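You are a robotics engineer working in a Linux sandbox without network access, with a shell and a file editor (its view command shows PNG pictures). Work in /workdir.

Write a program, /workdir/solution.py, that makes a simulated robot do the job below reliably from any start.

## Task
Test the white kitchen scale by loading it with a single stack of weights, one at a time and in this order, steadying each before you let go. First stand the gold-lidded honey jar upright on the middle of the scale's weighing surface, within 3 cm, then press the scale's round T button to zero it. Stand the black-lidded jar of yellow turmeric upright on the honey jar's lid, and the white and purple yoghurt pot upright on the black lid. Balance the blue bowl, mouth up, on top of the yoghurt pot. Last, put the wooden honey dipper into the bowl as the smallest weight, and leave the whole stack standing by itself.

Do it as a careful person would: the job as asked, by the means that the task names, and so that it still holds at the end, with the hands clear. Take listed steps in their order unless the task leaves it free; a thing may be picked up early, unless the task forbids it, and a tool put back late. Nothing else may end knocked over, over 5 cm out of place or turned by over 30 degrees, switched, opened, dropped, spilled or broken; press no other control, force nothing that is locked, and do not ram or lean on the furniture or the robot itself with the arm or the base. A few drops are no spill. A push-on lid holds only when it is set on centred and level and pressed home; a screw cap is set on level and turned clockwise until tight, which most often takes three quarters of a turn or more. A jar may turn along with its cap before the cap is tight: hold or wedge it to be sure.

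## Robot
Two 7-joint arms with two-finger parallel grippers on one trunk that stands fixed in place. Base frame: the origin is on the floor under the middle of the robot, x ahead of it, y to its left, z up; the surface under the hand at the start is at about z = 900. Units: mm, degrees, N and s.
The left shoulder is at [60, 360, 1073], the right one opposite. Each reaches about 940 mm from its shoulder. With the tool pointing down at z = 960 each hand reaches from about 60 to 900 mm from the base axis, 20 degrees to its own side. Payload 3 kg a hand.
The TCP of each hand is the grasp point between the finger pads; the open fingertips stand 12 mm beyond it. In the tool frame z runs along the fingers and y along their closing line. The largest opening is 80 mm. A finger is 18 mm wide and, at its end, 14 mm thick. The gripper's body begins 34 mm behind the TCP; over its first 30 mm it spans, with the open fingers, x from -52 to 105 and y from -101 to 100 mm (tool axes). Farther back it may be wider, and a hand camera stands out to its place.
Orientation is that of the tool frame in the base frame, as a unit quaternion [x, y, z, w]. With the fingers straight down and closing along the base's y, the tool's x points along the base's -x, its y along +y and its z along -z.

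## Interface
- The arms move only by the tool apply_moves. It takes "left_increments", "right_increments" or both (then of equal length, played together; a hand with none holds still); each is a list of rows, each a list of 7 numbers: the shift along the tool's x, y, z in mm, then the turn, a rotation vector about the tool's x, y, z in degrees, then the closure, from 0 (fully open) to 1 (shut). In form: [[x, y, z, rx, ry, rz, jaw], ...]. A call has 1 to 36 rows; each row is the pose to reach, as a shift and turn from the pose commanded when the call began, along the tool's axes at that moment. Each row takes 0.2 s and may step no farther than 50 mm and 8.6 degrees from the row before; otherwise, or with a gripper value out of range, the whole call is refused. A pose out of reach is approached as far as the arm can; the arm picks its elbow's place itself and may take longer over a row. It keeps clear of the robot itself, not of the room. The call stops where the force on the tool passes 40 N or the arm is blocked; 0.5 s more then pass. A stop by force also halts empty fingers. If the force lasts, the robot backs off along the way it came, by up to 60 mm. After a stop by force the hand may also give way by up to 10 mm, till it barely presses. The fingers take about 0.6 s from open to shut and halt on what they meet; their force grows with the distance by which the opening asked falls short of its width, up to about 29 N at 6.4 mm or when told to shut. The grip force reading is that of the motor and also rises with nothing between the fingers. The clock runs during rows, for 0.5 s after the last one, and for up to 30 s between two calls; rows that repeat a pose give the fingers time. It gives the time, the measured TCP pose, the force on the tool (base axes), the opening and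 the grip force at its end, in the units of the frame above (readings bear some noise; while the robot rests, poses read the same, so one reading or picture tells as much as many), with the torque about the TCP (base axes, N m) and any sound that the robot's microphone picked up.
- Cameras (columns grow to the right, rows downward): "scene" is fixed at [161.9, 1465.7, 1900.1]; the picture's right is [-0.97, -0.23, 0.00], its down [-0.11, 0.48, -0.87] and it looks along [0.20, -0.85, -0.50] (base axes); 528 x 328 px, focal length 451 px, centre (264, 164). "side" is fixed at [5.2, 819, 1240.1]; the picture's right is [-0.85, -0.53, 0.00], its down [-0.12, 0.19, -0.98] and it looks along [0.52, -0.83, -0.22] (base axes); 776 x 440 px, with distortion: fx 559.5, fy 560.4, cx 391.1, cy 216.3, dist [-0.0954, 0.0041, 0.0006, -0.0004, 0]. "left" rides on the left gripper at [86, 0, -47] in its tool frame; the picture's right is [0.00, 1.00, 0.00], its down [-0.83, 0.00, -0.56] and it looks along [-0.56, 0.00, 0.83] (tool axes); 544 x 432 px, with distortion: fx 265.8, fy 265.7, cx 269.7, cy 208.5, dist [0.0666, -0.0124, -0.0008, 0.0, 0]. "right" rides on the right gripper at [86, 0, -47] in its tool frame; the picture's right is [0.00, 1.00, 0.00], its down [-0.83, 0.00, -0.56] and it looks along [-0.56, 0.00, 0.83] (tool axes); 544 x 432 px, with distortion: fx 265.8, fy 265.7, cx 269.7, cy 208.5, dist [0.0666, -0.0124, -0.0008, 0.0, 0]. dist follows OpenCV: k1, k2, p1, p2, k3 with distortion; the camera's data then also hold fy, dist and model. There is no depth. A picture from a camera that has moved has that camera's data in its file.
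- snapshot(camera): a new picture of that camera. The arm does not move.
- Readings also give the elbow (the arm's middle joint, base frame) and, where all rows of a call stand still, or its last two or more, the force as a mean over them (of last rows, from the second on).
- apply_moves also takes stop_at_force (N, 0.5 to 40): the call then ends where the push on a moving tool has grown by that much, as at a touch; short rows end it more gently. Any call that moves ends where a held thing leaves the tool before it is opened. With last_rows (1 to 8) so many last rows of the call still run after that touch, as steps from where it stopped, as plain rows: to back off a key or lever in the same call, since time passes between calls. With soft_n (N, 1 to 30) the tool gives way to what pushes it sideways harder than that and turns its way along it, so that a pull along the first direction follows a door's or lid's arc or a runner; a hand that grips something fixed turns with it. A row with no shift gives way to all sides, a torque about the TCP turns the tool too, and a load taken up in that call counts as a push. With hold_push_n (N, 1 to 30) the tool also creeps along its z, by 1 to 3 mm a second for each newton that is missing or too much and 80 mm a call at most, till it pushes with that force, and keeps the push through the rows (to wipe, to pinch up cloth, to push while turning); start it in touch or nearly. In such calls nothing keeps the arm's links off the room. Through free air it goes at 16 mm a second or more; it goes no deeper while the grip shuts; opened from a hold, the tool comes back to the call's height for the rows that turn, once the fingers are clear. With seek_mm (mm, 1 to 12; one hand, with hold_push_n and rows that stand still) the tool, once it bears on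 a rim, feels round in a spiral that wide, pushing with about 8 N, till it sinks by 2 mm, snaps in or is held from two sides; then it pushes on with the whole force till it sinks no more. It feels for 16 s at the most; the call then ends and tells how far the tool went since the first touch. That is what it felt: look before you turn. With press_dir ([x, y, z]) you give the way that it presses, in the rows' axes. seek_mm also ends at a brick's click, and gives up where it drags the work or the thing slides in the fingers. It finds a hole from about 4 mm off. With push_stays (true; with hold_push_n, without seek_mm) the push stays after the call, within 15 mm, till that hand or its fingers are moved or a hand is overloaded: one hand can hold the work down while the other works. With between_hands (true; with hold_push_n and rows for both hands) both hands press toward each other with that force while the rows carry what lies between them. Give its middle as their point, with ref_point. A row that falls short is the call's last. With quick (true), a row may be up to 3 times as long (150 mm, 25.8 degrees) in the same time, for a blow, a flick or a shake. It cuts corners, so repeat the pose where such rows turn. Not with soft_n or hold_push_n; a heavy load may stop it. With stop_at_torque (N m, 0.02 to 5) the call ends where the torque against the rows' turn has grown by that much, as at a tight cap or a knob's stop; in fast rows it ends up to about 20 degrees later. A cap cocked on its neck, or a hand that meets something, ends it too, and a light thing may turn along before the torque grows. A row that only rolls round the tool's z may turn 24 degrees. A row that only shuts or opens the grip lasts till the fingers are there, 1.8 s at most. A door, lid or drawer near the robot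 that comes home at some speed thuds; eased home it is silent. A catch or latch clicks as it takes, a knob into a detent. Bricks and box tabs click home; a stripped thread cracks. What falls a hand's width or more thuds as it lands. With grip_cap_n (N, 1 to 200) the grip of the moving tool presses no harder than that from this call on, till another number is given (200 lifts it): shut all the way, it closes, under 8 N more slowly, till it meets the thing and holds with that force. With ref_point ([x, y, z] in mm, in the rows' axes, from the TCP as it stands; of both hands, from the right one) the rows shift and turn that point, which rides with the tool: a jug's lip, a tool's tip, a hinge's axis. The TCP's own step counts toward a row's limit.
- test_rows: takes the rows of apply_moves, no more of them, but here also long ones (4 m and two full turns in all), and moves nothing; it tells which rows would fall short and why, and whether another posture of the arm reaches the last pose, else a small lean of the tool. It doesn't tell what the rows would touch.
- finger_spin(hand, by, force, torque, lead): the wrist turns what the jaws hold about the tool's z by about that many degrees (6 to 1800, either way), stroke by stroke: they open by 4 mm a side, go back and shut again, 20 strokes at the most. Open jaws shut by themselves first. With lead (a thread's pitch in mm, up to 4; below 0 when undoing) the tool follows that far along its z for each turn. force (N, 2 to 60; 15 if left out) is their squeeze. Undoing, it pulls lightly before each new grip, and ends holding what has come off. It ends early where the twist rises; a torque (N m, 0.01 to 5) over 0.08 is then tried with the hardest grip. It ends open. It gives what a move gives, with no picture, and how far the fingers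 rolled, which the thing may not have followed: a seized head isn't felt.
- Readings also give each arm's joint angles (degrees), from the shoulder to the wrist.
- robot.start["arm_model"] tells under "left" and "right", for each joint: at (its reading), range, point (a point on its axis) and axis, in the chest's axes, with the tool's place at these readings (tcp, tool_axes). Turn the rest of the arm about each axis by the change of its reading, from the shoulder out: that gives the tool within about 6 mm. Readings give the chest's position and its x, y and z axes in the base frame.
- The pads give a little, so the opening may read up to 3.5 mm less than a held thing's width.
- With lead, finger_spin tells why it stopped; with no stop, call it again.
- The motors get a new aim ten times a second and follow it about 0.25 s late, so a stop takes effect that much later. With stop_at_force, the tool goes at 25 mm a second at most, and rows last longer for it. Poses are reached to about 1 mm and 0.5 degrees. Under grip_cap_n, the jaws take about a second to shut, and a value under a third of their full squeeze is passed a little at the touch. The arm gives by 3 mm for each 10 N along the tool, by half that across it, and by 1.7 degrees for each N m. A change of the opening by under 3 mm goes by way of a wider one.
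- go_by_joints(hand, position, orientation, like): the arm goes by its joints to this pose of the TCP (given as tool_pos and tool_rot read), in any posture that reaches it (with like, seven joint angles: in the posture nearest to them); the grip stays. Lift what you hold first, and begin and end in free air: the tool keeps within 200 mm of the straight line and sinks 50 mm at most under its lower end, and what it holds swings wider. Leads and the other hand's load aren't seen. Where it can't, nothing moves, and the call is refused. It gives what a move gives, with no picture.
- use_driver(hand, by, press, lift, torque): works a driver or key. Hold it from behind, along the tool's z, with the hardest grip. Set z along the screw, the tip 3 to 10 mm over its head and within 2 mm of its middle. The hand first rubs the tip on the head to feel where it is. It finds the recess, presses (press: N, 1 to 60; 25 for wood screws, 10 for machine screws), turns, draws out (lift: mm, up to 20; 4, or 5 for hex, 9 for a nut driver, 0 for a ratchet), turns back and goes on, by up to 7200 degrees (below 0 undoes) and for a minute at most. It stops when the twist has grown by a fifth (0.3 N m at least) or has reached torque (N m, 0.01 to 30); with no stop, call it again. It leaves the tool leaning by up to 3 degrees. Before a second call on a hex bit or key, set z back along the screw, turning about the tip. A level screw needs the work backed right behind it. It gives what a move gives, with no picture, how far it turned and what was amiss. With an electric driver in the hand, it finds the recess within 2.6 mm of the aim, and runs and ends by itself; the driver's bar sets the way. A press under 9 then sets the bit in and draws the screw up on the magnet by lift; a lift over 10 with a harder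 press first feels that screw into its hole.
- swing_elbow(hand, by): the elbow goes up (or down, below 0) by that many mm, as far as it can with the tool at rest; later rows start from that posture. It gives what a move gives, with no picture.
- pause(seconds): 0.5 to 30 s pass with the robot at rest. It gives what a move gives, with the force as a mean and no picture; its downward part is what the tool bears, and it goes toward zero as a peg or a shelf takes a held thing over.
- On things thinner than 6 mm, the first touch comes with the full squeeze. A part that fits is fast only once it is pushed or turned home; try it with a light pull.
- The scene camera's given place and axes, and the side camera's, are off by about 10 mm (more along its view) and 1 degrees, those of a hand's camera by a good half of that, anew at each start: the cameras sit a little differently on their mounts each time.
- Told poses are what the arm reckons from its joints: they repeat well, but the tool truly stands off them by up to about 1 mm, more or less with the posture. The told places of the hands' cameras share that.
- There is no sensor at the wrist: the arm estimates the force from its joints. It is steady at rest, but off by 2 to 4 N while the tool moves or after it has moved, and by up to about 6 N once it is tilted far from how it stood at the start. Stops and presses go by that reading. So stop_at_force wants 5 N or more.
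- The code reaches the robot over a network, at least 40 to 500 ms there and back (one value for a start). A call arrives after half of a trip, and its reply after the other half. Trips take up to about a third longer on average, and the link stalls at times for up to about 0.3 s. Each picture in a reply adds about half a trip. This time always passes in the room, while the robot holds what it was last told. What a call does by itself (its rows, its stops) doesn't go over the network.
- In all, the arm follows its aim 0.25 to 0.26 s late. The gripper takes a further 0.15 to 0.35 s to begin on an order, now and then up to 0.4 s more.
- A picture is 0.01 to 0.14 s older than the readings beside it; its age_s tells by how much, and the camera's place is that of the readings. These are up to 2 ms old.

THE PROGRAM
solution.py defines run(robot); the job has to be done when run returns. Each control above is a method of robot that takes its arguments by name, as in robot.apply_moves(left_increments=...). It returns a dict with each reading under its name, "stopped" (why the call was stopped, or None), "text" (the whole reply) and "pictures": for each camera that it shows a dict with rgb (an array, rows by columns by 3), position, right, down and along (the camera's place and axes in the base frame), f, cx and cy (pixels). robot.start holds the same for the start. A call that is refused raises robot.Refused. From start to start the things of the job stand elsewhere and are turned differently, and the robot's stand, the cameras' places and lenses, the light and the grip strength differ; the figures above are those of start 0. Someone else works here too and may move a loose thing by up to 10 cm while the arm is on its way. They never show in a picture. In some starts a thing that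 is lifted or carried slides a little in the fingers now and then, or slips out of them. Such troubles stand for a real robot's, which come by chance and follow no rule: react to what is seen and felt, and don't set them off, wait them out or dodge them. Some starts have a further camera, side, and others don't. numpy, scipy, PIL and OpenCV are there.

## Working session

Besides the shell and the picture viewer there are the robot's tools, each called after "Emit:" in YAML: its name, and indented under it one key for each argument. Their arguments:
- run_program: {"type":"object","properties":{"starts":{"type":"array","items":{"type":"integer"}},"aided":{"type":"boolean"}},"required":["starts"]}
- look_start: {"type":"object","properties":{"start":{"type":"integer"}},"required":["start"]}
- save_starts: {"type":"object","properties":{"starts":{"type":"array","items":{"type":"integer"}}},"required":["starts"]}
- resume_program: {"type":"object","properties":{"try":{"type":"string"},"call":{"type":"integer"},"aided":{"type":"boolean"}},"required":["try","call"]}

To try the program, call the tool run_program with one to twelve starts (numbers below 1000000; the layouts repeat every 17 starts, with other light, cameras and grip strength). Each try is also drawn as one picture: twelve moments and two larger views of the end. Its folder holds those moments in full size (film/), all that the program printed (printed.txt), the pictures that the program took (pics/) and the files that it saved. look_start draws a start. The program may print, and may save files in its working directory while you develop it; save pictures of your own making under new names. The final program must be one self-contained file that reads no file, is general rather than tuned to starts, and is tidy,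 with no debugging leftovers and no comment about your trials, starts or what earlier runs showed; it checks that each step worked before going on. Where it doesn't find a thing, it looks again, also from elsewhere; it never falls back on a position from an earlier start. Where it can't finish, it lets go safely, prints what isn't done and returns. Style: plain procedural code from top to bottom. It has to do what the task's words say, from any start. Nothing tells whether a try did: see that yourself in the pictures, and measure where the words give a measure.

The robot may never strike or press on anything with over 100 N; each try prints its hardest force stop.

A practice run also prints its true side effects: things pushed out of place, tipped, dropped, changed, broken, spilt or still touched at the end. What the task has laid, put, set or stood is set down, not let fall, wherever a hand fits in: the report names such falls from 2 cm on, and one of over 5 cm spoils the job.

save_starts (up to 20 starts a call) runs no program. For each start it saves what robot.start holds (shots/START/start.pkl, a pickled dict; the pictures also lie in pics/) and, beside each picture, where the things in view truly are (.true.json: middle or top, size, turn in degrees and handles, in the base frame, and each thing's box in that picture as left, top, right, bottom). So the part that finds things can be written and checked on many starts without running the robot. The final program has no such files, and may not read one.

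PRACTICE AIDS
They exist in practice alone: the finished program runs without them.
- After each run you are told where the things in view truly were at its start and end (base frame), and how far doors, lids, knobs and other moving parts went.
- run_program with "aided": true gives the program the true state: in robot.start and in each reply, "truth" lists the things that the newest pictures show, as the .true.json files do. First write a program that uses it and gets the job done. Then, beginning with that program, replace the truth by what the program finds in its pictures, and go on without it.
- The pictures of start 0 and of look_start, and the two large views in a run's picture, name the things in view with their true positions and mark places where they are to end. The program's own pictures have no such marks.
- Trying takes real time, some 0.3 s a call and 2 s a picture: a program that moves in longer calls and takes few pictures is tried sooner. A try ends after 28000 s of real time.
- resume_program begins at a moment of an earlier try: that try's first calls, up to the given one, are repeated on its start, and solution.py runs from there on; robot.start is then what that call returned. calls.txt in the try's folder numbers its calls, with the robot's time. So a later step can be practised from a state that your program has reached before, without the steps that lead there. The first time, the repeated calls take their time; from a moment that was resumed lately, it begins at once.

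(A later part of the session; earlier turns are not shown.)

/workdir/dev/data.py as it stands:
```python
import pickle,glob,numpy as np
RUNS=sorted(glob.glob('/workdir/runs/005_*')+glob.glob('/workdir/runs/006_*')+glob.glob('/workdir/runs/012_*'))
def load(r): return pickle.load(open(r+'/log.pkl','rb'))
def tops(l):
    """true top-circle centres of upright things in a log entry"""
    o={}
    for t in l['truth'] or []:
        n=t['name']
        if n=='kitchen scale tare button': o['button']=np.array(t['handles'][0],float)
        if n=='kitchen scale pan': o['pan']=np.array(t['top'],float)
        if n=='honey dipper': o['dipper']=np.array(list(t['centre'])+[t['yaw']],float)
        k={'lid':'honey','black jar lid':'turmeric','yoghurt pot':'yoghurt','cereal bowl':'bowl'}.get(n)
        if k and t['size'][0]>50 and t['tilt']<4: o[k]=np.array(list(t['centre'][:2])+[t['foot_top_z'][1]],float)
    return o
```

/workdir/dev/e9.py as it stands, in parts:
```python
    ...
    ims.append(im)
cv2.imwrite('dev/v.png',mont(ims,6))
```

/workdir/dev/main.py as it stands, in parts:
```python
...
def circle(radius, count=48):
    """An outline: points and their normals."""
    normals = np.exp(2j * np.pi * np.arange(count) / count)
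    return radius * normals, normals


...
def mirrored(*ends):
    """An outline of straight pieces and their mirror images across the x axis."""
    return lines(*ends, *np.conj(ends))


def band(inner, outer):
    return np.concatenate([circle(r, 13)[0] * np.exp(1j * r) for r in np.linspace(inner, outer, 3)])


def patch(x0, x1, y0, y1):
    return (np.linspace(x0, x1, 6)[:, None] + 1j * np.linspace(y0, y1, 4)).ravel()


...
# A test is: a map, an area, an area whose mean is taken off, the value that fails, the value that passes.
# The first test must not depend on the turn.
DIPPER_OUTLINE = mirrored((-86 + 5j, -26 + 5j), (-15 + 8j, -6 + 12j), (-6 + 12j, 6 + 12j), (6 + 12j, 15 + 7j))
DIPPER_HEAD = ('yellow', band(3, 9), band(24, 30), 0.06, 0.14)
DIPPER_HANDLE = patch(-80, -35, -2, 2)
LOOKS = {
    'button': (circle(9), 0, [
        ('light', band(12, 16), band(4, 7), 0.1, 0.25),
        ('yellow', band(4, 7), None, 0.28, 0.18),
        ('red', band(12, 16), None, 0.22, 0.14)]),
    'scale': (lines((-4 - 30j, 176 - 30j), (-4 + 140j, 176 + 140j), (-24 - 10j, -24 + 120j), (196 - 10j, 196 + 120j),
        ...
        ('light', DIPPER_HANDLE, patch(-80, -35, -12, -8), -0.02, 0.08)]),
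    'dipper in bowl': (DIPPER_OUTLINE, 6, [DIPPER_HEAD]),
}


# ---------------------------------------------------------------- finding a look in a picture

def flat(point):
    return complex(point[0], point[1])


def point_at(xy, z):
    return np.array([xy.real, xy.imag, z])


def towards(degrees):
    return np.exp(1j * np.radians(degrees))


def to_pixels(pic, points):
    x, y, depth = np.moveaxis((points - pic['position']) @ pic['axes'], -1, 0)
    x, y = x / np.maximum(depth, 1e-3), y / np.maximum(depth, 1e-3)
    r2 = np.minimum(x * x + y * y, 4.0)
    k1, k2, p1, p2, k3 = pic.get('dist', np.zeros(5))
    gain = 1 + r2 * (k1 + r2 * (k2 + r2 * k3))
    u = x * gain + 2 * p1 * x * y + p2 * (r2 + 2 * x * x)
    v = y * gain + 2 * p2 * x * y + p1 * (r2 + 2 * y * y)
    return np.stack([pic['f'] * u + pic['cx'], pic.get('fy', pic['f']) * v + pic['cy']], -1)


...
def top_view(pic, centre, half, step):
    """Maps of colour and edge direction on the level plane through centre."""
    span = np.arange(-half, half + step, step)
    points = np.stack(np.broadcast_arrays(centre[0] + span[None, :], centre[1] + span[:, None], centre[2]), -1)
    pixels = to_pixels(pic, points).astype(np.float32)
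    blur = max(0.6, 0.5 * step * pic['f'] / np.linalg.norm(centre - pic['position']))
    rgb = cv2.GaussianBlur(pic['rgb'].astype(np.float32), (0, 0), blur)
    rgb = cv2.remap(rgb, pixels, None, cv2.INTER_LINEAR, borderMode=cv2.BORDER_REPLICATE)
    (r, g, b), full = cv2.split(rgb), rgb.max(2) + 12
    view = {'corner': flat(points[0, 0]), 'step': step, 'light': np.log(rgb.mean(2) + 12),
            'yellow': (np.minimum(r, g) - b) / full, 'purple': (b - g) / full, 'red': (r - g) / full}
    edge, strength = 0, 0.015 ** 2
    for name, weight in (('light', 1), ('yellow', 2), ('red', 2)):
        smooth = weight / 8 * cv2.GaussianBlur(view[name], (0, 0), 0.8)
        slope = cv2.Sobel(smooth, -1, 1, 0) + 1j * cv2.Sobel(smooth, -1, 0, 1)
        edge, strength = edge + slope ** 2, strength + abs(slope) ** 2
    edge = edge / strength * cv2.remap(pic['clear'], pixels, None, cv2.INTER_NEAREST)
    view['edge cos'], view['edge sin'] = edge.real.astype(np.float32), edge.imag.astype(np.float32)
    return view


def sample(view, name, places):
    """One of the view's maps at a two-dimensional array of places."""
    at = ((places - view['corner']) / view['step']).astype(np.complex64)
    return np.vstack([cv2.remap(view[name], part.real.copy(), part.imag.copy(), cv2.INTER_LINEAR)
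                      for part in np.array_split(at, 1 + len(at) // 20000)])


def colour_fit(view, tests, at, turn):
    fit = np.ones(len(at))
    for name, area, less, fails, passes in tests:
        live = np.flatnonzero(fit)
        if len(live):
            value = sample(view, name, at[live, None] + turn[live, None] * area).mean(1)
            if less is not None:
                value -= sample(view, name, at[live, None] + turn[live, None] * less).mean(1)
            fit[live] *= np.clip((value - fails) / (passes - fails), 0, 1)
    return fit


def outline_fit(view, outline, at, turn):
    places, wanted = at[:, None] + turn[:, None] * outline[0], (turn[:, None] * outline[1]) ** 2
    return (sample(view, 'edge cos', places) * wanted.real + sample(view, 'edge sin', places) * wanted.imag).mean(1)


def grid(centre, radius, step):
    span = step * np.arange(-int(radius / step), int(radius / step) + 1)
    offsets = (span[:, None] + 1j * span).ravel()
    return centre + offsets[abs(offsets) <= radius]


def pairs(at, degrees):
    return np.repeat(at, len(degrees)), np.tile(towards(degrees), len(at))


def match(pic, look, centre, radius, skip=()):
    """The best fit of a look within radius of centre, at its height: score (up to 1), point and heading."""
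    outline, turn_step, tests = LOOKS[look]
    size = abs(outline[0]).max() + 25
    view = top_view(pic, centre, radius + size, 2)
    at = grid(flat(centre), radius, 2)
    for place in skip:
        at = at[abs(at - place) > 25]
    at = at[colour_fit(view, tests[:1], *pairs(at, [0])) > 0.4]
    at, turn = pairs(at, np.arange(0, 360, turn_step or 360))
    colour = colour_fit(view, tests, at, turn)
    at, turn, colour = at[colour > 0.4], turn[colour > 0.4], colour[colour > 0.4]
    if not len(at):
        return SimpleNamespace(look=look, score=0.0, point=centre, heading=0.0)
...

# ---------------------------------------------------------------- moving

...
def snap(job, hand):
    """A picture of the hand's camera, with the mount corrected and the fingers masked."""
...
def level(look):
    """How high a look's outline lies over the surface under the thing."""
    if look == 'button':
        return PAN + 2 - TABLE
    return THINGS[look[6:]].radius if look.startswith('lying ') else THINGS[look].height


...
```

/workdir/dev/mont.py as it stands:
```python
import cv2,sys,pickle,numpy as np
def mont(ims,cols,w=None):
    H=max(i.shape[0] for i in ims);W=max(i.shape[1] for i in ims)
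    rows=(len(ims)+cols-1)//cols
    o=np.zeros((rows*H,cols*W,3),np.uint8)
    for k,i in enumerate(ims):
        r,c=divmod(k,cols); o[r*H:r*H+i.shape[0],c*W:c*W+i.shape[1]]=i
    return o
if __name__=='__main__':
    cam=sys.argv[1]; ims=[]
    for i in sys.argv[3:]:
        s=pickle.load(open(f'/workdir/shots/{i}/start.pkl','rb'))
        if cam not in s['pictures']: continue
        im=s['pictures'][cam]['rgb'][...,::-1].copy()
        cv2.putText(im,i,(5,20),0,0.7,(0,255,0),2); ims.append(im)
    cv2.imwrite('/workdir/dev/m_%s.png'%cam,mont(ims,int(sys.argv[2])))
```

```bash
cd /workdir; grep -A1 "snap #2[789]" runs/016_start120/out.txt; grep -h "^honey jar\|^turm\|^yog" runs/017*/out.txt | cut -c1-220
```

```text
[91] snap #27 left search/measure/look_at/snap at [ 681.8  178.3 1106.8]
      turmeric jar 0.55 [617.8 195.8 989.5]  err [ 0.8 -0.2]
[94] snap #28 left search/look_at/snap at [ 682.2  179.5 1156.2]
      turmeric jar 0.58 [618.6 195.1 989.5]  err [ 1.6 -0.9]
[97] snap #29 left search/measure/look_at/snap at [ 682.3  185.8 1105.9]
      turmeric jar 0.62 [618.3 196.  989.5]  err [ 1.3 -0. ]
honey jar {'name': 'honey jar', 'centre': [386.0, -198.0, 935.0], 'size': [70.0, 70.0, 96.0], 'yaw': -111.0, 'tilt': 90, 'foot_top_z': [892.0, 978.0]}
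honey jar {'name': 'honey jar', 'centre': [386.0, -198.0, 935.0], 'size': [70.0, 70.0, 96.0], 'yaw': -111.0, 'tilt': 90, 'foot_top_z': [892.0, 978.0]}
turmeric jar {'name': 'turmeric jar', 'centre': [614.0, 247.0, 932.0], 'size': [64.0, 64.0, 86.0], 'yaw': 148.0, 'tilt': 90, 'foot_top_z': [887.0, 977.0]}
turmeric jar {'name': 'turmeric jar', 'centre': [614.0, 247.0, 932.0], 'size': [64.0, 64.0, 86.0], 'yaw': 148.0, 'tilt': 90, 'foot_top_z': [887.0, 977.0]}
yoghurt pot {'name': 'yoghurt pot', 'centre': [344.0, 364.0, 930.0], 'size': [68.0, 68.0, 67.0], 'yaw': 159.0, 'tilt': 83, 'foot_top_z': [878.0, 981.0]}
yoghurt pot {'name': 'yoghurt pot', 'centre': [344.0, 364.0, 930.0], 'size': [68.0, 68.0, 67.0], 'yaw': 159.0, 'tilt': 83, 'foot_top_z': [878.0, 981.0]}
honey jar {'name': 'honey jar', 'centre': [345.0, -363.0, 935.0], 'size': [70.0, 70.0, 96.0], 'yaw': 162.0, 'tilt': 90, 'foot_top_z': [893.0, 977.0]}
honey jar {'name': 'honey jar', 'centre': [345.0, -363.0, 935.0], 'size': [70.0, 70.0, 96.0], 'yaw': 162.0, 'tilt': 90, 'foot_top_z': [893.0, 977.0]}
turmeric jar {'name': 'turmeric jar', 'centre': [604.0, 217.0, 932.0], 'size': [64.0, 64.0, 86.0], 'yaw': -145.0, 'tilt': 90, 'foot_top_z': [900.0, 964.0]}
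turmeric jar {'name': 'turmeric jar', 'centre': [604.0, 217.0, 932.0], 'size': [64.0, 64.0, 86.0], 'yaw': -145.0, 'tilt': 90, 'foot_top_z': [900.0, 964.0]}
yoghurt pot {'name': 'yoghurt pot', 'centre': [392.0, 259.0, 929.0], 'size': [68.0, 68.0, 67.0], 'yaw': -139.0, 'tilt': 83, 'foot_top_z': [881.0, 977.0]}
yoghurt pot {'name': 'yoghurt pot', 'centre': [392.0, 259.0, 929.0], 'size': [68.0, 68.0, 67.0], 'yaw': -139.0, 'tilt': 83, 'foot_top_z': [881.0, 977.0]}
honey jar {'name': 'honey jar', 'centre': [410.0, -83.0, 948.0], 'size': [70.0, 70.0, 96.0], 'yaw': -104.0, 'tilt': 0, 'foot_top_z': [900.0, 996.0]}
honey jar {'name': 'honey jar', 'centre': [410.0, -83.0, 948.0], 'size': [70.0, 70.0, 96.0], 'yaw': -104.0, 'tilt': 0, 'foot_top_z': [900.0, 996.0]}
turmeric jar {'name': 'turmeric jar', 'centre': [522.0, 248.0, 932.0], 'size': [64.0, 64.0, 86.0], 'yaw': 13.0, 'tilt': 90, 'foot_top_z': [892.0, 972.0]}
turmeric jar {'name': 'turmeric jar', 'centre': [522.0, 248.0, 932.0], 'size': [64.0, 64.0, 86.0], 'yaw': 13.0, 'tilt': 90, 'foot_top_z': [892.0, 972.0]}
yoghurt pot {'name': 'yoghurt pot', 'centre': [371.0, 260.0, 930.0], 'size': [68.0, 68.0, 67.0], 'yaw': -41.0, 'tilt': 83, 'foot_top_z': [882.0, 977.0]}
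yoghurt pot {'name': 'yoghurt pot', 'centre': [371.0, 260.0, 930.0], 'size': [68.0, 68.0, 67.0], 'yaw': -41.0, 'tilt': 83, 'foot_top_z': [882.0, 977.0]}
honey jar {'name': 'honey jar', 'centre': [415.0, -363.0, 935.0], 'size': [70.0, 70.0, 96.0], 'yaw': 28.0, 'tilt': 90, 'foot_top_z': [886.0, 984.0]}
honey jar {'name': 'honey jar', 'centre': [415.0, -363.0, 935.0], 'size': [70.0, 70.0, 96.0], 'yaw': 28.0, 'tilt': 90, 'foot_top_z': [886.0, 984.0]}
turmeric jar {'name': 'turmeric jar', 'centre': [400.0, 145.0, 932.0], 'size': [64.0, 64.0, 86.0], 'yaw': 158.0, 'tilt': 90, 'foot_top_z': [895.0, 969.0]}
turmeric jar {'name': 'turmeric jar', 'centre': [400.0, 145.0, 932.0], 'size': [64.0, 64.0, 86.0], 'yaw': 158.0, 'tilt': 90, 'foot_top_z': [895.0, 969.0]}
yoghurt pot {'name': 'yoghurt pot', 'centre': [369.0, 385.0, 930.0], 'size': [68.0, 68.0, 67.0], 'yaw': -27.0, 'tilt': 83, 'foot_top_z': [889.0, 971.0]}
yoghurt pot {'name': 'yoghurt pot', 'centre': [369.0, 385.0, 930.0], 'size': [68.0, 68.0, 67.0], 'yaw': -27.0, 'tilt': 83, 'foot_top_z': [889.0, 971.0]}
```

```bash
cd /workdir; cat > dev/off.py <<'E'
"""offline access to logged pictures with main's perception"""
import sys,pickle,glob,os,numpy as np,cv2
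sys.path.insert(0,'/workdir/dev')
from types import SimpleNamespace as NS
import main as m
from mont import mont
np.set_printoptions(precision=2,suppress=True,linewidth=200)
def pics(run,mount=None):
    L=pickle.load(open(run+'/log.pkl','rb'))
    if mount is None: mount=pickle.load(open(run+'/mount.pkl','rb'))
    for l in L:
        job=NS(robot=NS(snapshot=lambda camera:{'pictures':{camera:l['pic']}}),mount=mount,now=l['r'])
        l['p']=m.snap(job,l['cam'])
    return L
def T(l,name):
    for t in l['truth'] or []:
        if t['name']==name and t.get('size',[99])[0]>50: return t
def rect(pic,centre,half,step,heading=0):
    s=np.arange(-half,half+step,step); z=(s[None,:]+1j*s[:,None])*m.towards(heading)+m.flat(centre)
    P=np.stack([z.real,z.imag,np.full(z.shape,centre[2])],-1)
    return cv2.remap(np.ascontiguousarray(pic['rgb'][...,::-1]),m.to_pixels(pic,P).astype(np.float32),None,cv2.INTER_CUBIC)
def lying(l,name):
    t=T(l,name)
    if not t or t['tilt']<70: return None
    c=np.array(t['centre'],float)
    if name=='yoghurt pot': return c,None
    d=T(l,{'honey jar':'lid','turmeric jar':'black jar lid'}[name])
    if not d: return None
    d=np.array(d['centre'],float)
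    return d,np.angle(m.flat(d-c),deg=True)
E
python3 - <<'E'
import sys; sys.path.insert(0,'/workdir/dev')
from off import *
ims=[]
L=pics('runs/016_start120')
ims+= [cv2.resize(L[27]['pic']['rgb'][...,::-1],(240,190)), rect(L[27]['p'],np.array([617,196,989.5]),60,.5)[:240,:240]]
R=sorted(glob.glob('runs/016*')+glob.glob('runs/017*'))
LL={r:pics(r) for r in R}
for name in ('honey jar','turmeric jar','yoghurt pot'):
    for r in R:
        c=[(np.linalg.norm(l['p']['position']-lying(l,name)[0]),i) for i,l in enumerate(LL[r]) if lying(l,name) and l['tag']=='snap']
        for d,i in sorted(c)[:3:2]:
            l=LL[r][i]; p,h=lying(l,name)
            if h is None: h=T(l,name)['yaw']-90
            else: p=p-m.point_at(40*m.towards(h),0)
            im=rect(l['p'],p,60,.5,h)[:240,:240].copy()
            for k in range(0,241,20): cv2.line(im,(k,0),(k,4+4*(k==120)),(0,255,0)); cv2.line(im,(0,k),(4+4*(k==120),k),(0,255,0))
            cv2.putText(im,f'{r[-3:]} {i}',(10,235),0,.4,(0,255,0)); ims.append(im)
ims[0]=cv2.resize(ims[0],(240,240))
cv2.imwrite('dev/v.png',mont(ims,7))
E
```

```text
(no output)
```

View /workdir/dev/v.png

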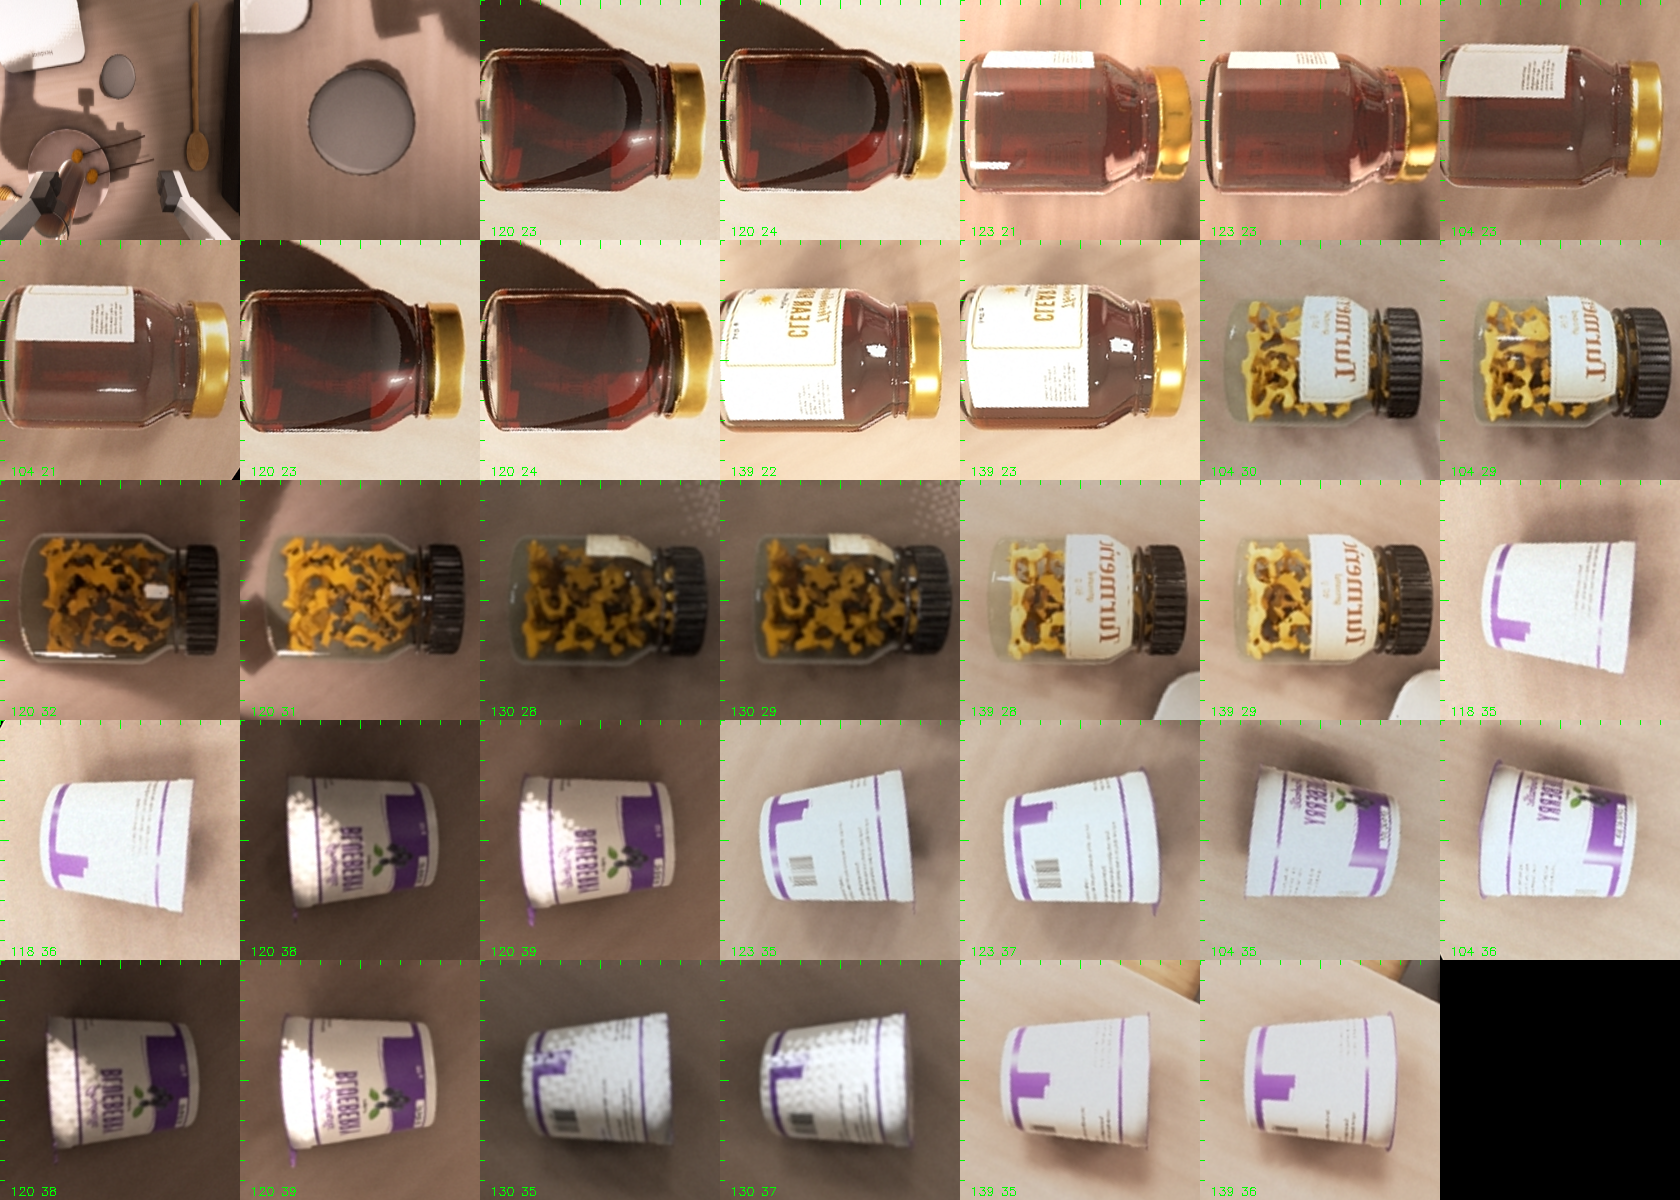

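```bash
cd /workdir; python3 - <<'E'
s=open('dev/main.py').read()
s=s.replace("""    'dipper in bowl': (DIPPER_OUTLINE, 6, [DIPPER_HEAD]),
""","""    'dipper in bowl': (DIPPER_OUTLINE, 6, [DIPPER_HEAD]),
    'lying honey jar': (mirrored((-85 + 35.5j, -30 + 35.5j), (-25 + 34j, -16 + 28j), (-4 + 29.5j, 4 + 29.5j),
                                 (8 + 3j, 7 + 26j), (-8 + 3j, -7 + 26j)), 5, [
        ('yellow', band(1, 5), band(34, 42), 0.06, 0.16),
        ('yellow', patch(-4, 4, -22, 22), patch(-30, -16, -18, 18), 0.08, 0.2),
        ('light', patch(-4, 4, -22, 22), patch(-30, -16, -18, 18), 0.0, 0.25)]),
    'lying turmeric jar': (mirrored((-74 + 32j, -28 + 32j), (-23 + 30j, -16 + 25j), (-5 + 27j, 5 + 27j),
                                    (8 + 3j, 7.5 + 24j)), 5, [
        ('light', band(32, 40), band(1, 5), 0.05, 0.3),
        ('yellow', patch(-78, -56, -20, 20), patch(-5, 5, -20, 20), 0.08, 0.18)]),
    'lying yoghurt pot': (mirrored((-56 + 26.5j, 4 + 33.5j), (7.5 + 3j, 7 + 30j)), 5, [
        ('white', band(1, 5), band(36, 44), 0.05, 0.2),
        ('purple', patch(-66, -52, -14, 14), patch(12, 20, -14, 14), 0.05, 0.12),
        ('purple', patch(-66, -52, -14, 14), patch(-1, 5, -20, 20), -0.01, 0.025)]),
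""")
s=s.replace("""    edge, strength = 0, 0.015 ** 2
""","""    view['white'] = view['light'] + 3 * view['purple']
    edge, strength = 0, 0.015 ** 2
""")
open('dev/main.py','w').write(s)
E
cat > dev/evl.py <<'E'
import sys,time; sys.path.insert(0,'/workdir/dev')
from off import *
R=sorted(glob.glob('runs/016*')+glob.glob('runs/017*'))
YH={}
for name in sys.argv[1:]:
    print('==',name); look='lying '+name
    for r in R:
        L=pics(r); out=[]; fl=[]
        for i,l in enumerate(L):
            if l['tag']!='snap': continue
            g=lying(l,name); z=900+m.level(look); p=l['p']['position']
            skip=[]
            if g:
                c=np.r_[g[0][:2],z]; u=m.to_pixels(l['p'],c)
                if not(20<u[0]<524 and 20<u[1]<412) or np.hypot(*(c-p)[:2])>(p[2]-z)*.9: continue
                f=m.match(l['p'],look,c,50)
                if g[1] is None: e=f.point[:2]-c[:2]-26.5*np.array([np.cos(np.radians(f.heading)),np.sin(np.radians(f.heading))]); h=f.heading
                else: e=f.point[:2]-c[:2]; h=(f.heading-g[1]+180)%360-180
                up=m.match(l['p'],name,np.r_[c[:2],900+m.level(name)],80).score
                out.append('%.2f(%.0fmm %.0f° slant%.0f up%.1f)'%(f.score,np.linalg.norm(e),h,np.degrees(np.arctan2(np.hypot(*(c-p)[:2]),p[2]-z)),up))
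            else:
                t=time.time(); f=m.match(l['p'],look,np.r_[p[:2],z],.9*(p[2]-900)); fl.append(round(float(f.score),2))
        print(r[-7:],*out[:6],'false',max(fl,default=0))
E
python3 dev/evl.py 'honey jar' 'turmeric jar' 'yoghurt pot'
```

```text
bash:  3748 Killed                     python3 dev/evl.py 'honey jar' 'turmeric jar' 'yoghurt pot'
```

```bash
cd /workdir; free -m | head -2; cat /sys/fs/cgroup/memory.max 2>/dev/null; python3 - <<'E'
s=open('dev/main.py').read()
a=s.index('def colour_fit'); b=s.index('# ---------------------------------------------------------------- moving')
new='''def colour_fit(view, tests, at, turn):
    """Those of the places `at` that may pass the tests, and how well they do."""
    fit = np.ones(len(at))
    for name, area, less, fails, passes in tests:
        value = sample(view, name, at[:, None] + turn * area).mean(1)
        if less is not None:
            value -= sample(view, name, at[:, None] + turn * less).mean(1)
        fit = fit * np.clip((value - fails) / (passes - fails), 0, 1)
        at, fit = at[fit > 0.4], fit[fit > 0.4]
    return at, fit


def outline_fit(view, outline, at, turn):
    places, wanted = at[:, None] + turn * outline[0], (turn * outline[1]) ** 2
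    return (sample(view, 'edge cos', places) * wanted.real + sample(view, 'edge sin', places) * wanted.imag).mean(1)


def grid(centre, radius, step):
    span = step * np.arange(-int(radius / step), int(radius / step) + 1)
    offsets = (span[:, None] + 1j * span).ravel()
    return centre + offsets[abs(offsets) <= radius]


def match(pic, look, centre, radius, skip=()):
    """The best fit of a look within radius of centre, at its height: score (up to 1), point and heading."""
    outline, turn_step, tests = LOOKS[look]
    size = abs(outline[0]).max() + 25
    view = top_view(pic, centre, radius + size, 2)
    places = grid(flat(centre), radius, 2)
    for place in skip:
        places = places[abs(places - place) > 25]
    places, _ = colour_fit(view, tests[:1], places, 1)
    score, best, best_turn = 0.0, flat(centre), 1
    for turn in towards(np.arange(0, 360, turn_step or 360)):
        at, colour = colour_fit(view, tests[::-1], places, turn)
        scores = colour * outline_fit(view, outline, at, turn)
        if scores.max(initial=0) > score:
            score, best, best_turn = scores.max(), at[scores.argmax()], turn

    view = top_view(pic, point_at(best, centre[2]), size, 1)
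    at, turns = grid(best, 5, 0.5), best_turn * towards(np.arange(-turn_step, turn_step + 1))
    fine = np.array([outline_fit(view, outline, at, turn) for turn in turns])
    weights = np.maximum(fine - 0.85 * fine.max(), 0) + 1e-12
    return SimpleNamespace(look=look, score=score, point=point_at(np.average(at, weights=weights.sum(0)), centre[2]),
                           heading=np.angle(turns @ weights.sum(1), deg=True))


'''
s=s[:a]+new+s[b:]
s=s.replace('''    at = ((places - view['corner']) / view['step']).astype(np.complex64)
    return np.vstack([cv2.remap(view[name], part.real.copy(), part.imag.copy(), cv2.INTER_LINEAR)
                      for part in np.array_split(at, 1 + len(at) // 20000)])
''','''    at = ((places - view['corner']) / view['step']).astype(np.complex64)
    values = np.empty(at.shape, np.float32)
    for first in range(0, len(at), 20000):
        part = at[first:first + 20000]
        values[first:first + 20000] = cv2.remap(view[name], part.real.copy(), part.imag.copy(), cv2.INTER_LINEAR)
    return values
''')
open('dev/main.py','w').write(s)
E
time python3 dev/evl.py 'honey jar' 'turmeric jar' 'yoghurt pot'
```

```text
               total        used        free      shared  buff/cache   available
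Mem:            3984         320        3500          13         385        3663
== honey jar
tart118 false 0.52
tart120 0.79(2mm 1° slant9 up0.0) 0.77(6mm 0° slant14 up0.0) 0.81(3mm 1° slant9 up0.0) 0.72(5mm 1° slant15 up0.0) 0.61(4mm 1° slant16 up0.0) 0.72(7mm -0° slant20 up0.0) false 0.46
tart123 0.79(2mm 1° slant9 up0.0) 0.70(6mm 0° slant14 up0.0) 0.68(7mm 1° slant17 up0.0) 0.59(9mm 0° slant20 up0.0) 0.62(4mm 1° slant15 up0.0) 0.79(1mm 1° slant15 up0.0) false 0.39
tart104 0.81(1mm 1° slant4 up0.0) 0.71(6mm 2° slant13 up0.0) 0.75(4mm 1° slant11 up0.0) 0.80(2mm 2° slant8 up0.0) 0.76(4mm 2° slant16 up0.0) false 0.4
tart120 0.82(1mm 0° slant5 up0.0) 0.75(5mm -0° slant15 up0.0) 0.82(2mm 0° slant9 up0.0) 0.73(6mm 0° slant16 up0.0) 0.64(3mm 0° slant16 up0.0) 0.72(6mm -1° slant20 up0.0) false 0.45
tart130 false 0.6
tart139 0.81(0mm 0° slant4 up0.0) 0.75(5mm 0° slant13 up0.0) 0.78(1mm 0° slant7 up0.0) 0.75(4mm 1° slant13 up0.0) 0.72(6mm 1° slant19 up0.0) 0.32(4mm 3° slant41 up0.4) false 0.2
== turmeric jar
tart118 false 0.64
tart120 false 0.64
tart123 false 0.51
tart104 0.76(2mm 2° slant5 up0.3) 0.71(4mm 2° slant10 up0.3) 0.62(7mm 1° slant16 up0.3) 0.76(3mm 2° slant7 up0.4) 0.77(4mm 1° slant10 up0.5) 0.39(7mm -1° slant41 up0.2) false 0.56
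tart120 0.76(0mm 1° slant2 up0.4) 0.71(3mm 1° slant8 up0.3) 0.80(1mm 1° slant4 up0.3) 0.73(2mm 1° slant6 up0.3) 0.71(3mm 2° slant17 up0.4) 0.56(7mm 6° slant31 up0.6) false 0.63
tart130 0.76(1mm 0° slant4 up0.5) 0.72(4mm 1° slant10 up0.4) 0.67(6mm 0° slant15 up0.4) 0.73(4mm 1° slant13 up0.3) 0.61(7mm 2° slant24 up0.3) 0.75(2mm 1° slant8 up0.6) false 0.64
tart139 0.75(2mm 0° slant4 up0.3) 0.72(4mm 1° slant9 up0.3) 0.67(7mm 0° slant15 up0.3) 0.71(3mm 0° slant9 up0.3) 0.58(4mm 1° slant27 up0.3) 0.57(2mm 1° slant9 up0.4) false 0.59
== yoghurt pot
tart118 0.93(2mm 15° slant2 up0.0) 0.94(1mm 15° slant1 up0.0) 0.94(1mm 14° slant6 up0.0) 0.91(5mm 15° slant7 up0.0) 0.16(11mm 5° slant22 up0.0) 0.92(1mm 16° slant14 up0.2) false 0.64
tart120 0.91(1mm -52° slant4 up0.2) 0.86(2mm -51° slant2 up0.2) 0.82(5mm -51° slant8 up0.3) 0.85(3mm -51° slant5 up0.3) 0.77(1mm -52° slant22 up0.2) 0.76(7mm -50° slant13 up0.2) false 0.73
tart123 0.91(1mm -32° slant5 up0.2) 0.92(1mm -33° slant1 up0.2) 0.92(2mm -33° slant6 up0.2) 0.90(3mm -33° slant7 up0.3) 0.83(6mm -36° slant22 up0.0) 0.88(6mm -31° slant14 up0.0) false 0.71
tart104 0.85(1mm -104° slant2 up0.2) 0.87(1mm -104° slant2 up0.2) 0.82(4mm -104° slant8 up0.4) 0.88(1mm -104° slant4 up0.2) 0.37(8mm -103° slant23 up0.2) 0.65(6mm -104° slant13 up0.2) false 0.64
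tart120 0.88(1mm -52° slant1 up0.2) 0.86(2mm -52° slant2 up0.2) 0.82(4mm -52° slant8 up0.3) 0.82(3mm -52° slant5 up0.2) 0.77(2mm -54° slant22 up0.2) 0.77(7mm -51° slant13 up0.2) false 0.62
tart130 0.91(1mm -134° slant3 up0.0) 0.93(1mm -133° slant1 up0.0) 0.89(3mm -133° slant6 up0.0) 0.91(1mm -133° slant6 up0.0) 0.64(4mm 45° slant21 up0.3) 0.78(7mm -136° slant13 up0.0) false 0.71
tart139 0.79(1mm -116° slant1 up0.0) 0.82(0mm -116° slant0 up0.0) 0.82(3mm -116° slant6 up0.1) 0.83(1mm -115° slant6 up0.0) 0.49(5mm 63° slant22 up0.1) 0.65(7mm -117° slant14 up0.0) false 0.76
real	4m3.023s
user	3m42.899s
sys	0m30.563s
```

```bash
cd /workdir; cat > dev/evf.py <<'E'
import sys,time; sys.path.insert(0,'/workdir/dev')
from off import *
name=sys.argv[1]; look='lying '+name
R=sorted(glob.glob('runs/016*')+glob.glob('runs/017*')); F=[]
for r in R:
    for i,l in enumerate(pics(r)):
        if l['tag']!='snap' or lying(l,name) or i<4 or i%2: continue
        z=900+m.level(look); p=l['p']['position']
        f=m.match(l['p'],look,np.r_[p[:2],z],.8*(p[2]-900))
        im=rect(l['p'],f.point-m.point_at(30*m.towards(f.heading),0),80,1,f.heading).copy(); cv2.putText(im,f'{f.score:.2f} {r[-3:]} {i}',(3,12),0,.45,(0,255,0)); F.append((f.score,im))
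F.sort(key=lambda x:-x[0]); cv2.imwrite(f'dev/f_{name[0]}.png',mont([f[1] for f in F[:10]],10))
E
(python3 dev/evf.py 'honey jar'; python3 dev/evf.py 'turmeric jar') & python3 dev/evf.py 'yoghurt pot'; wait; python3 -c "
import cv2,numpy as np
cv2.imwrite('dev/v.png',np.vstack([cv2.imread(f'dev/f_{k}.png') for k in 'hty']))"
```

```text
(no output)
```

View /workdir/dev/v.png

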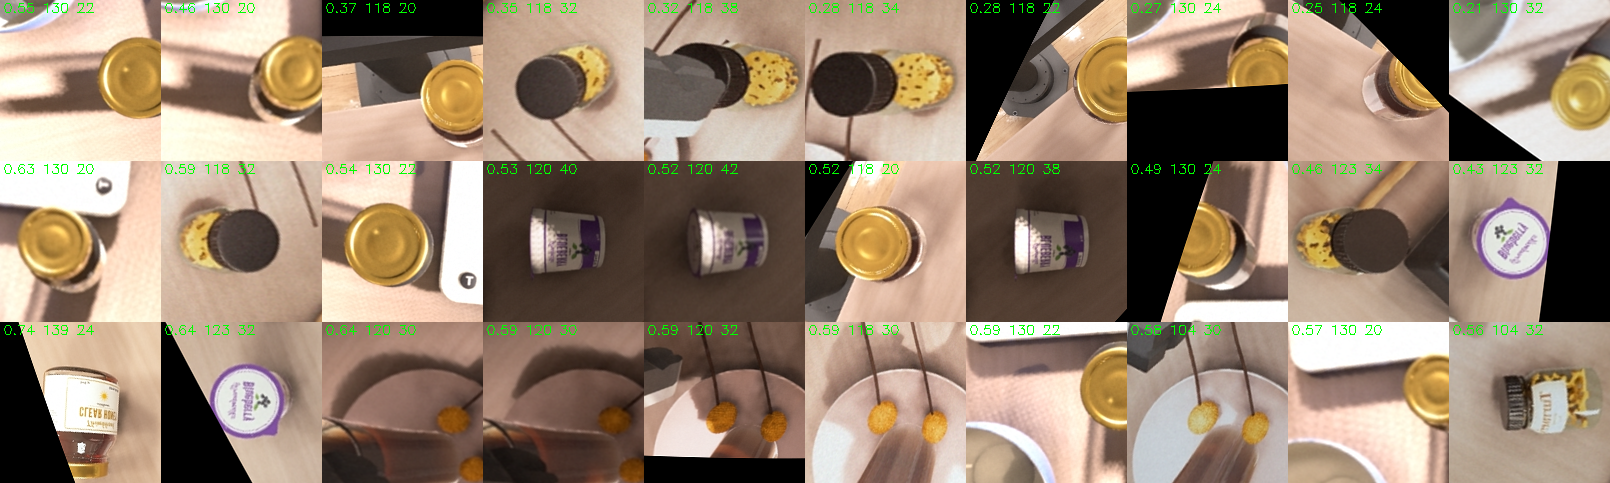

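```bash
cd /workdir; cat > dev/evp.py <<'E'
import sys,time; sys.path.insert(0,'/workdir/dev')
from off import *
R=sorted(glob.glob('runs/016*')+glob.glob('runs/017*')); ims=[]
LL={r:pics(r) for r in R}
for name in ('honey jar','turmeric jar','yoghurt pot'):
    look='lying '+name; acc=[]; V=[]
    for r in R:
        for l in LL[r]:
            g=l['tag']=='snap' and lying(l,name)
            if not g: continue
            z=900+m.level(look); p=l['p']['position']; c=np.r_[g[0][:2],z]
            if np.hypot(*(c-p)[:2])>(p[2]-z)*.19: continue
            f=m.match(l['p'],look,c,40); v=m.top_view(l['p'],f.point,130,1); t=m.towards(f.heading); at=m.flat(f.point)
            if g[1] is not None: at=m.flat(c); t=m.towards(g[1])
            G=np.arange(-110,30)[None,:]+1j*np.arange(-45,46)[:,None]
            e=(m.sample(v,'edge cos',at+t*G)+1j*m.sample(v,'edge sin',at+t*G))/t**2; acc+= [e,np.conj(e[::-1])]
            V.append([m.sample(v,n,(at+t*a)[None]).mean()-(0 if b is None else m.sample(v,n,(at+t*b)[None]).mean()) for n,a,b,_,_ in m.LOOKS[look][2]])
    print(name,len(V),'min',np.min(V,0),'med',np.median(V,0),'pass',[t[4] for t in m.LOOKS[look][2]])
    e=np.mean(acc,0); im=cv2.cvtColor(np.dstack([(np.angle(e)%(2*np.pi))*90/np.pi,np.full(e.shape,200),np.clip(abs(e),0,1)**2*255]).astype(np.uint8),cv2.COLOR_HSV2BGR)
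    im=cv2.resize(im,None,fx=4,fy=4,interpolation=0)
    for q in m.LOOKS[look][0][0]: cv2.circle(im,(int((q.real+110.5)*4),int((q.imag+45.5)*4)),1,(255,255,255),-1)
    for x in range(-110,30,10): cv2.putText(im,str(x),(int((x+110.5)*4)-8,12),0,.35,(255,255,255))
    ims.append(im)
cv2.imwrite('dev/v.png',mont(ims,3))
E
python3 dev/evp.py
```

```text
honey jar 9 min [0.26 0.26 0.28] med [0.28 0.28 0.36] pass [0.16, 0.2, 0.25]
turmeric jar 15 min [0.35 0.15] med [0.73 0.26] pass [0.3, 0.18]
yoghurt pot 28 min [0.44 0.16 0.06] med [0.6  0.21 0.1 ] pass [0.2, 0.12, 0.025]
```

View /workdir/dev/v.png

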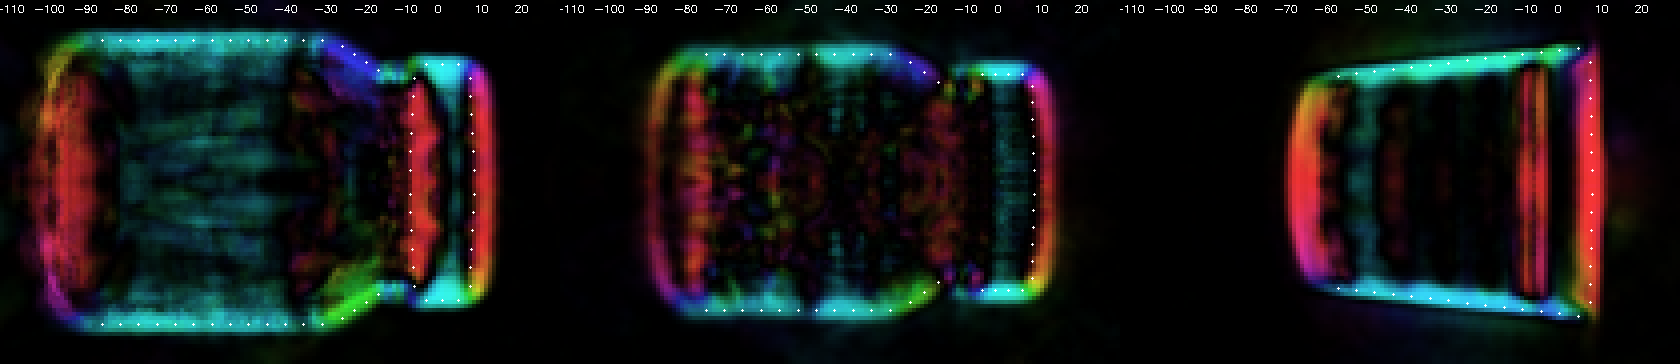

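```bash
cd /workdir; python3 - <<'E'
s=open('dev/main.py').read()
a=s.index("    'lying honey jar'"); b=s.index("}\n\n\n# ---------------------------------------------------------------- finding a look")
s=s[:a]+"""    'lying honey jar': (mirrored((-85 + 35.5j, -34 + 35.5j), (-28 + 34j, -18 + 28j), (-4 + 29j, 6 + 29j),
                                 (9 + 3j, 8.5 + 24j), (-6 + 3j, -6 + 22j)), 5, [
        ('yellow', band(1, 5), band(34, 42), 0.08, 0.18),
        ('yellow', LID_SIDE, JAR_NECK, 0.08, 0.2),
        ('light', LID_SIDE, JAR_NECK, 0.0, 0.2)]),
    'lying turmeric jar': (mirrored((-74 + 32j, -32 + 32j), (-28 + 31j, -19 + 25j), (-3 + 27j, 7 + 27j),
                                    (10 + 3j, 9 + 23j)), 5, [
        ('light', band(32, 40), band(1, 5), 0.1, 0.3),
        ('yellow', patch(-78, -56, -20, 20), LID_SIDE, 0.07, 0.15),
        ('light', patch(14, 20, -20, 20), LID_SIDE, 0.1, 0.3)]),
    'lying yoghurt pot': (mirrored((-56 + 26j, 4 + 33j), (7.5 + 3j, 7 + 28j), (-5 + 3j, -5 + 24j),
                                   (-64 + 3j, -62 + 18j)), 5, [
        ('white', band(1, 5), band(36, 44), 0.15, 0.35),
        ('purple', POT_FOOT, patch(12, 20, -14, 14), 0.06, 0.13),
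        ('purple', POT_FOOT, patch(-1, 5, -20, 20), 0.01, 0.045)]),
"""+s[b:]
s=s.replace("""LOOKS = {
""","""LID_SIDE, JAR_NECK, POT_FOOT = patch(-4, 5, -21, 21), patch(-30, -16, -18, 18), patch(-66, -52, -14, 14)
LOOKS = {
""")
s=s.replace("# The first test must not depend on the turn.\n","# The first test must not depend on the turn. A lying thing is placed by a point on its axis, 7 mm from its top.\n")
open('dev/main.py','w').write(s)
E
(python3 dev/evl.py 'honey jar' 'yoghurt pot' > /tmp/a.txt &  python3 dev/evl.py 'turmeric jar' > /tmp/b.txt; wait); cat /tmp/a.txt /tmp/b.txt | sed 's/ up0\.[0-4]//g; s/slant/s/g'
```

```text
== honey jar
tart118 false 0.51
tart120 0.88(2mm 1° s9) 0.86(5mm 1° s14) 0.90(2mm 1° s9) 0.80(5mm 1° s15) 0.64(5mm 1° s16) 0.82(6mm 0° s20) false 0.5
tart123 0.86(1mm 1° s9) 0.81(4mm 1° s14) 0.77(5mm 1° s17) 0.68(8mm 1° s20) 0.62(5mm 1° s15) 0.81(1mm 1° s15) false 0.4
tart104 0.85(0mm 1° s4) 0.80(4mm 2° s13) 0.83(2mm 1° s11) 0.87(1mm 1° s8) 0.81(3mm 2° s16) false 0.4
tart120 0.89(0mm 0° s5) 0.84(5mm -0° s15) 0.91(2mm 0° s9) 0.82(5mm 0° s16) 0.65(5mm 1° s16) 0.81(6mm -0° s20) false 0.48
tart130 false 0.54
tart139 0.84(1mm 0° s4) 0.81(4mm 0° s13) 0.85(0mm 0° s7) 0.81(3mm 1° s13) 0.80(5mm 0° s19) 0.37(5mm 1° s41) false 0.24
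== yoghurt pot
tart118 0.89(2mm 15° s2) 0.89(1mm 15° s1) 0.92(1mm 14° s6) 0.85(4mm 15° s7) 0.04(5mm -10° s22) 0.85(1mm 16° s14) false 0.54
tart120 0.83(1mm -51° s4) 0.82(2mm -51° s2) 0.81(4mm -51° s8) 0.82(3mm -51° s5) 0.74(1mm -54° s22) 0.67(3mm -49° s13) false 0.56
tart123 0.88(1mm -32° s5) 0.89(1mm -33° s1) 0.90(1mm -33° s6) 0.88(2mm -32° s7) 0.67(5mm -36° s22) 0.83(5mm -31° s14) false 0.53
tart104 0.82(1mm -104° s2) 0.82(1mm -104° s2) 0.81(3mm -103° s8) 0.85(1mm -104° s4) 0.36(8mm -101° s23) 0.49(4mm -110° s13) false 0.55
tart120 0.81(1mm -52° s1) 0.81(1mm -52° s2) 0.80(3mm -52° s8) 0.78(2mm -52° s5) 0.71(2mm -54° s22) 0.65(6mm -52° s13) false 0.48
tart130 0.76(1mm -133° s3) 0.84(0mm -133° s1) 0.84(2mm -133° s6) 0.79(2mm -133° s6) 0.60(4mm 43° s21) 0.60(7mm -137° s13) false 0.56
tart139 0.82(1mm -116° s1) 0.83(0mm -116° s0) 0.82(3mm -116° s6) 0.86(1mm -115° s6) 0.45(7mm 66° s22) 0.63(6mm -117° s14) false 0.57
== turmeric jar
tart118 false 0.64
tart120 false 0.61
tart123 false 0.54
tart104 0.80(0mm 1° s5) 0.77(3mm 1° s10) 0.73(5mm 1° s16) 0.80(1mm 1° s7) 0.75(3mm 1° s10 up0.5) 0.37(8mm -0° s41) false 0.56
tart120 0.82(1mm 1° s2) 0.82(2mm 1° s8) 0.86(0mm 1° s4) 0.82(1mm 1° s6) 0.79(1mm 2° s17) 0.52(7mm 7° s31 up0.6) false 0.61
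tart130 0.80(1mm 0° s4 up0.5) 0.81(3mm 1° s10) 0.79(4mm 0° s15) 0.82(2mm 1° s13) 0.67(5mm 2° s24) 0.77(3mm 0° s8 up0.6) false 0.62
tart139 0.78(1mm 0° s4) 0.78(3mm 1° s9) 0.76(5mm 0° s15) 0.78(2mm -0° s9) 0.61(10mm 2° s27) 0.75(3mm 1° s9) false 0.61
```

```bash
cd /workdir; python3 - <<'E'
import pickle
M=pickle.load(open('dev/mounts.pkl','rb')); print(type(M),list(M.items())[:2])
E
cat > dev/evt.py <<'E'
import sys,time; sys.path.insert(0,'/workdir/dev')
from off import *
import data
M=pickle.load(open('dev/mounts.pkl','rb'))
E
```

```text
<class 'dict'> [(('/workdir/runs/005_start0', 'left'), array([-3.82048014,  4.58614821, -3.71364617,  0.42721713,  0.17585209,
       -0.34205295])), (('/workdir/runs/005_start0', 'right'), array([-4.73675103,  0.28708908,  2.60657878,  0.03287296, -0.40192167,
        0.20694205]))]
```

```bash
cd /workdir; cat > dev/evt.py <<'E'
import sys,time; sys.path.insert(0,'/workdir/dev')
from off import *
import data
M=pickle.load(open('dev/mounts.pkl','rb'))
rows=[]
for r in data.RUNS+sorted(glob.glob('/workdir/runs/01[567]*')):
    mt={h:M[(r,h)] for h in('left','right')} if (r,'left') in M else None
    for i,l in enumerate(pics(r,mt) if mt is None else [x for x in pickle.load(open(r+'/log.pkl','rb'))]):
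        if l['cam'] not in('left','right'): continue
        if mt: l['p']=m.snap(NS(robot=NS(snapshot=lambda camera:{'pictures':{camera:l['pic']}}),mount=mt,now=l['r']),l['cam'])
        t=data.tops(l); p=l['p']['position']
        if 'turmeric' not in t or (t['turmeric'][2]>1050 and t.get('yoghurt',[0,0,0])[2]>1100): continue
        c=t['turmeric']; u=m.to_pixels(l['p'],c); sl=np.degrees(np.arctan2(np.hypot(*(c-p)[:2]),p[2]-c[2]))
        if sl>35 or not(60<u[0]<484 and 50<u[1]<270) or np.linalg.norm(c-p)>300: continue
        v=m.top_view(l['p'],c,60,2); at=np.array([m.flat(c)])
        d=lambda n:(m.sample(v,n,at[:,None]+m.band(31,42)).mean()-m.sample(v,n,at[:,None]+m.band(8,23)).mean())
        rows.append((d('light'),d('red'),d('purple'),sl,m.match(l['p'],'turmeric jar',c,8).score,r[-12:],i,c[2]))
rows.sort(); print(len(rows))
for x in rows[:16]: print('light %.2f red %.2f purple %.2f slant %.0f score %.2f'%x[:5],*x[5:])
print(np.percentile([x[4] for x in rows],[0,2,5,10,50]))
E
python3 dev/evt.py
```

```text
99
light 0.15 red 0.07 purple -0.04 slant 1 score 0.53 017_start120 28 989.0
light 0.15 red 0.07 purple -0.04 slant 0 score 0.55 015_start120 28 989.0
light 0.17 red 0.07 purple -0.04 slant 1 score 0.57 016_start120 28 989.0
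light 0.18 red 0.07 purple -0.04 slant 0 score 0.53 017_start120 27 989.0
light 0.18 red 0.07 purple -0.04 slant 0 score 0.55 015_start120 27 989.0
light 0.18 red 0.07 purple -0.04 slant 1 score 0.55 016_start120 27 989.0
light 0.22 red 0.04 purple -0.04 slant 3 score 0.49 015_start120 31 989.0
light 0.24 red 0.06 purple -0.04 slant 2 score 0.62 016_start120 29 989.0
light 0.24 red 0.06 purple -0.04 slant 2 score 0.63 017_start120 29 989.0
light 0.25 red 0.06 purple -0.04 slant 3 score 0.62 015_start120 29 989.0
light 0.29 red 0.04 purple -0.04 slant 4 score 0.70 016_start120 31 989.0
light 0.42 red 0.07 purple -0.03 slant 8 score 0.89 015_start120 33 989.0
light 0.42 red 0.07 purple -0.04 slant 8 score 0.88 016_start120 33 989.0
light 0.46 red 0.04 purple -0.03 slant 10 score 0.88 015_start120 30 989.0
light 0.54 red 0.04 purple -0.02 slant 12 score 0.87 015_start120 32 989.0
light 0.62 red -0.01 purple -0.04 slant 10 score 0.95 016_start118 30 989.0
[0.49 0.53 0.55 0.69 0.97]
```

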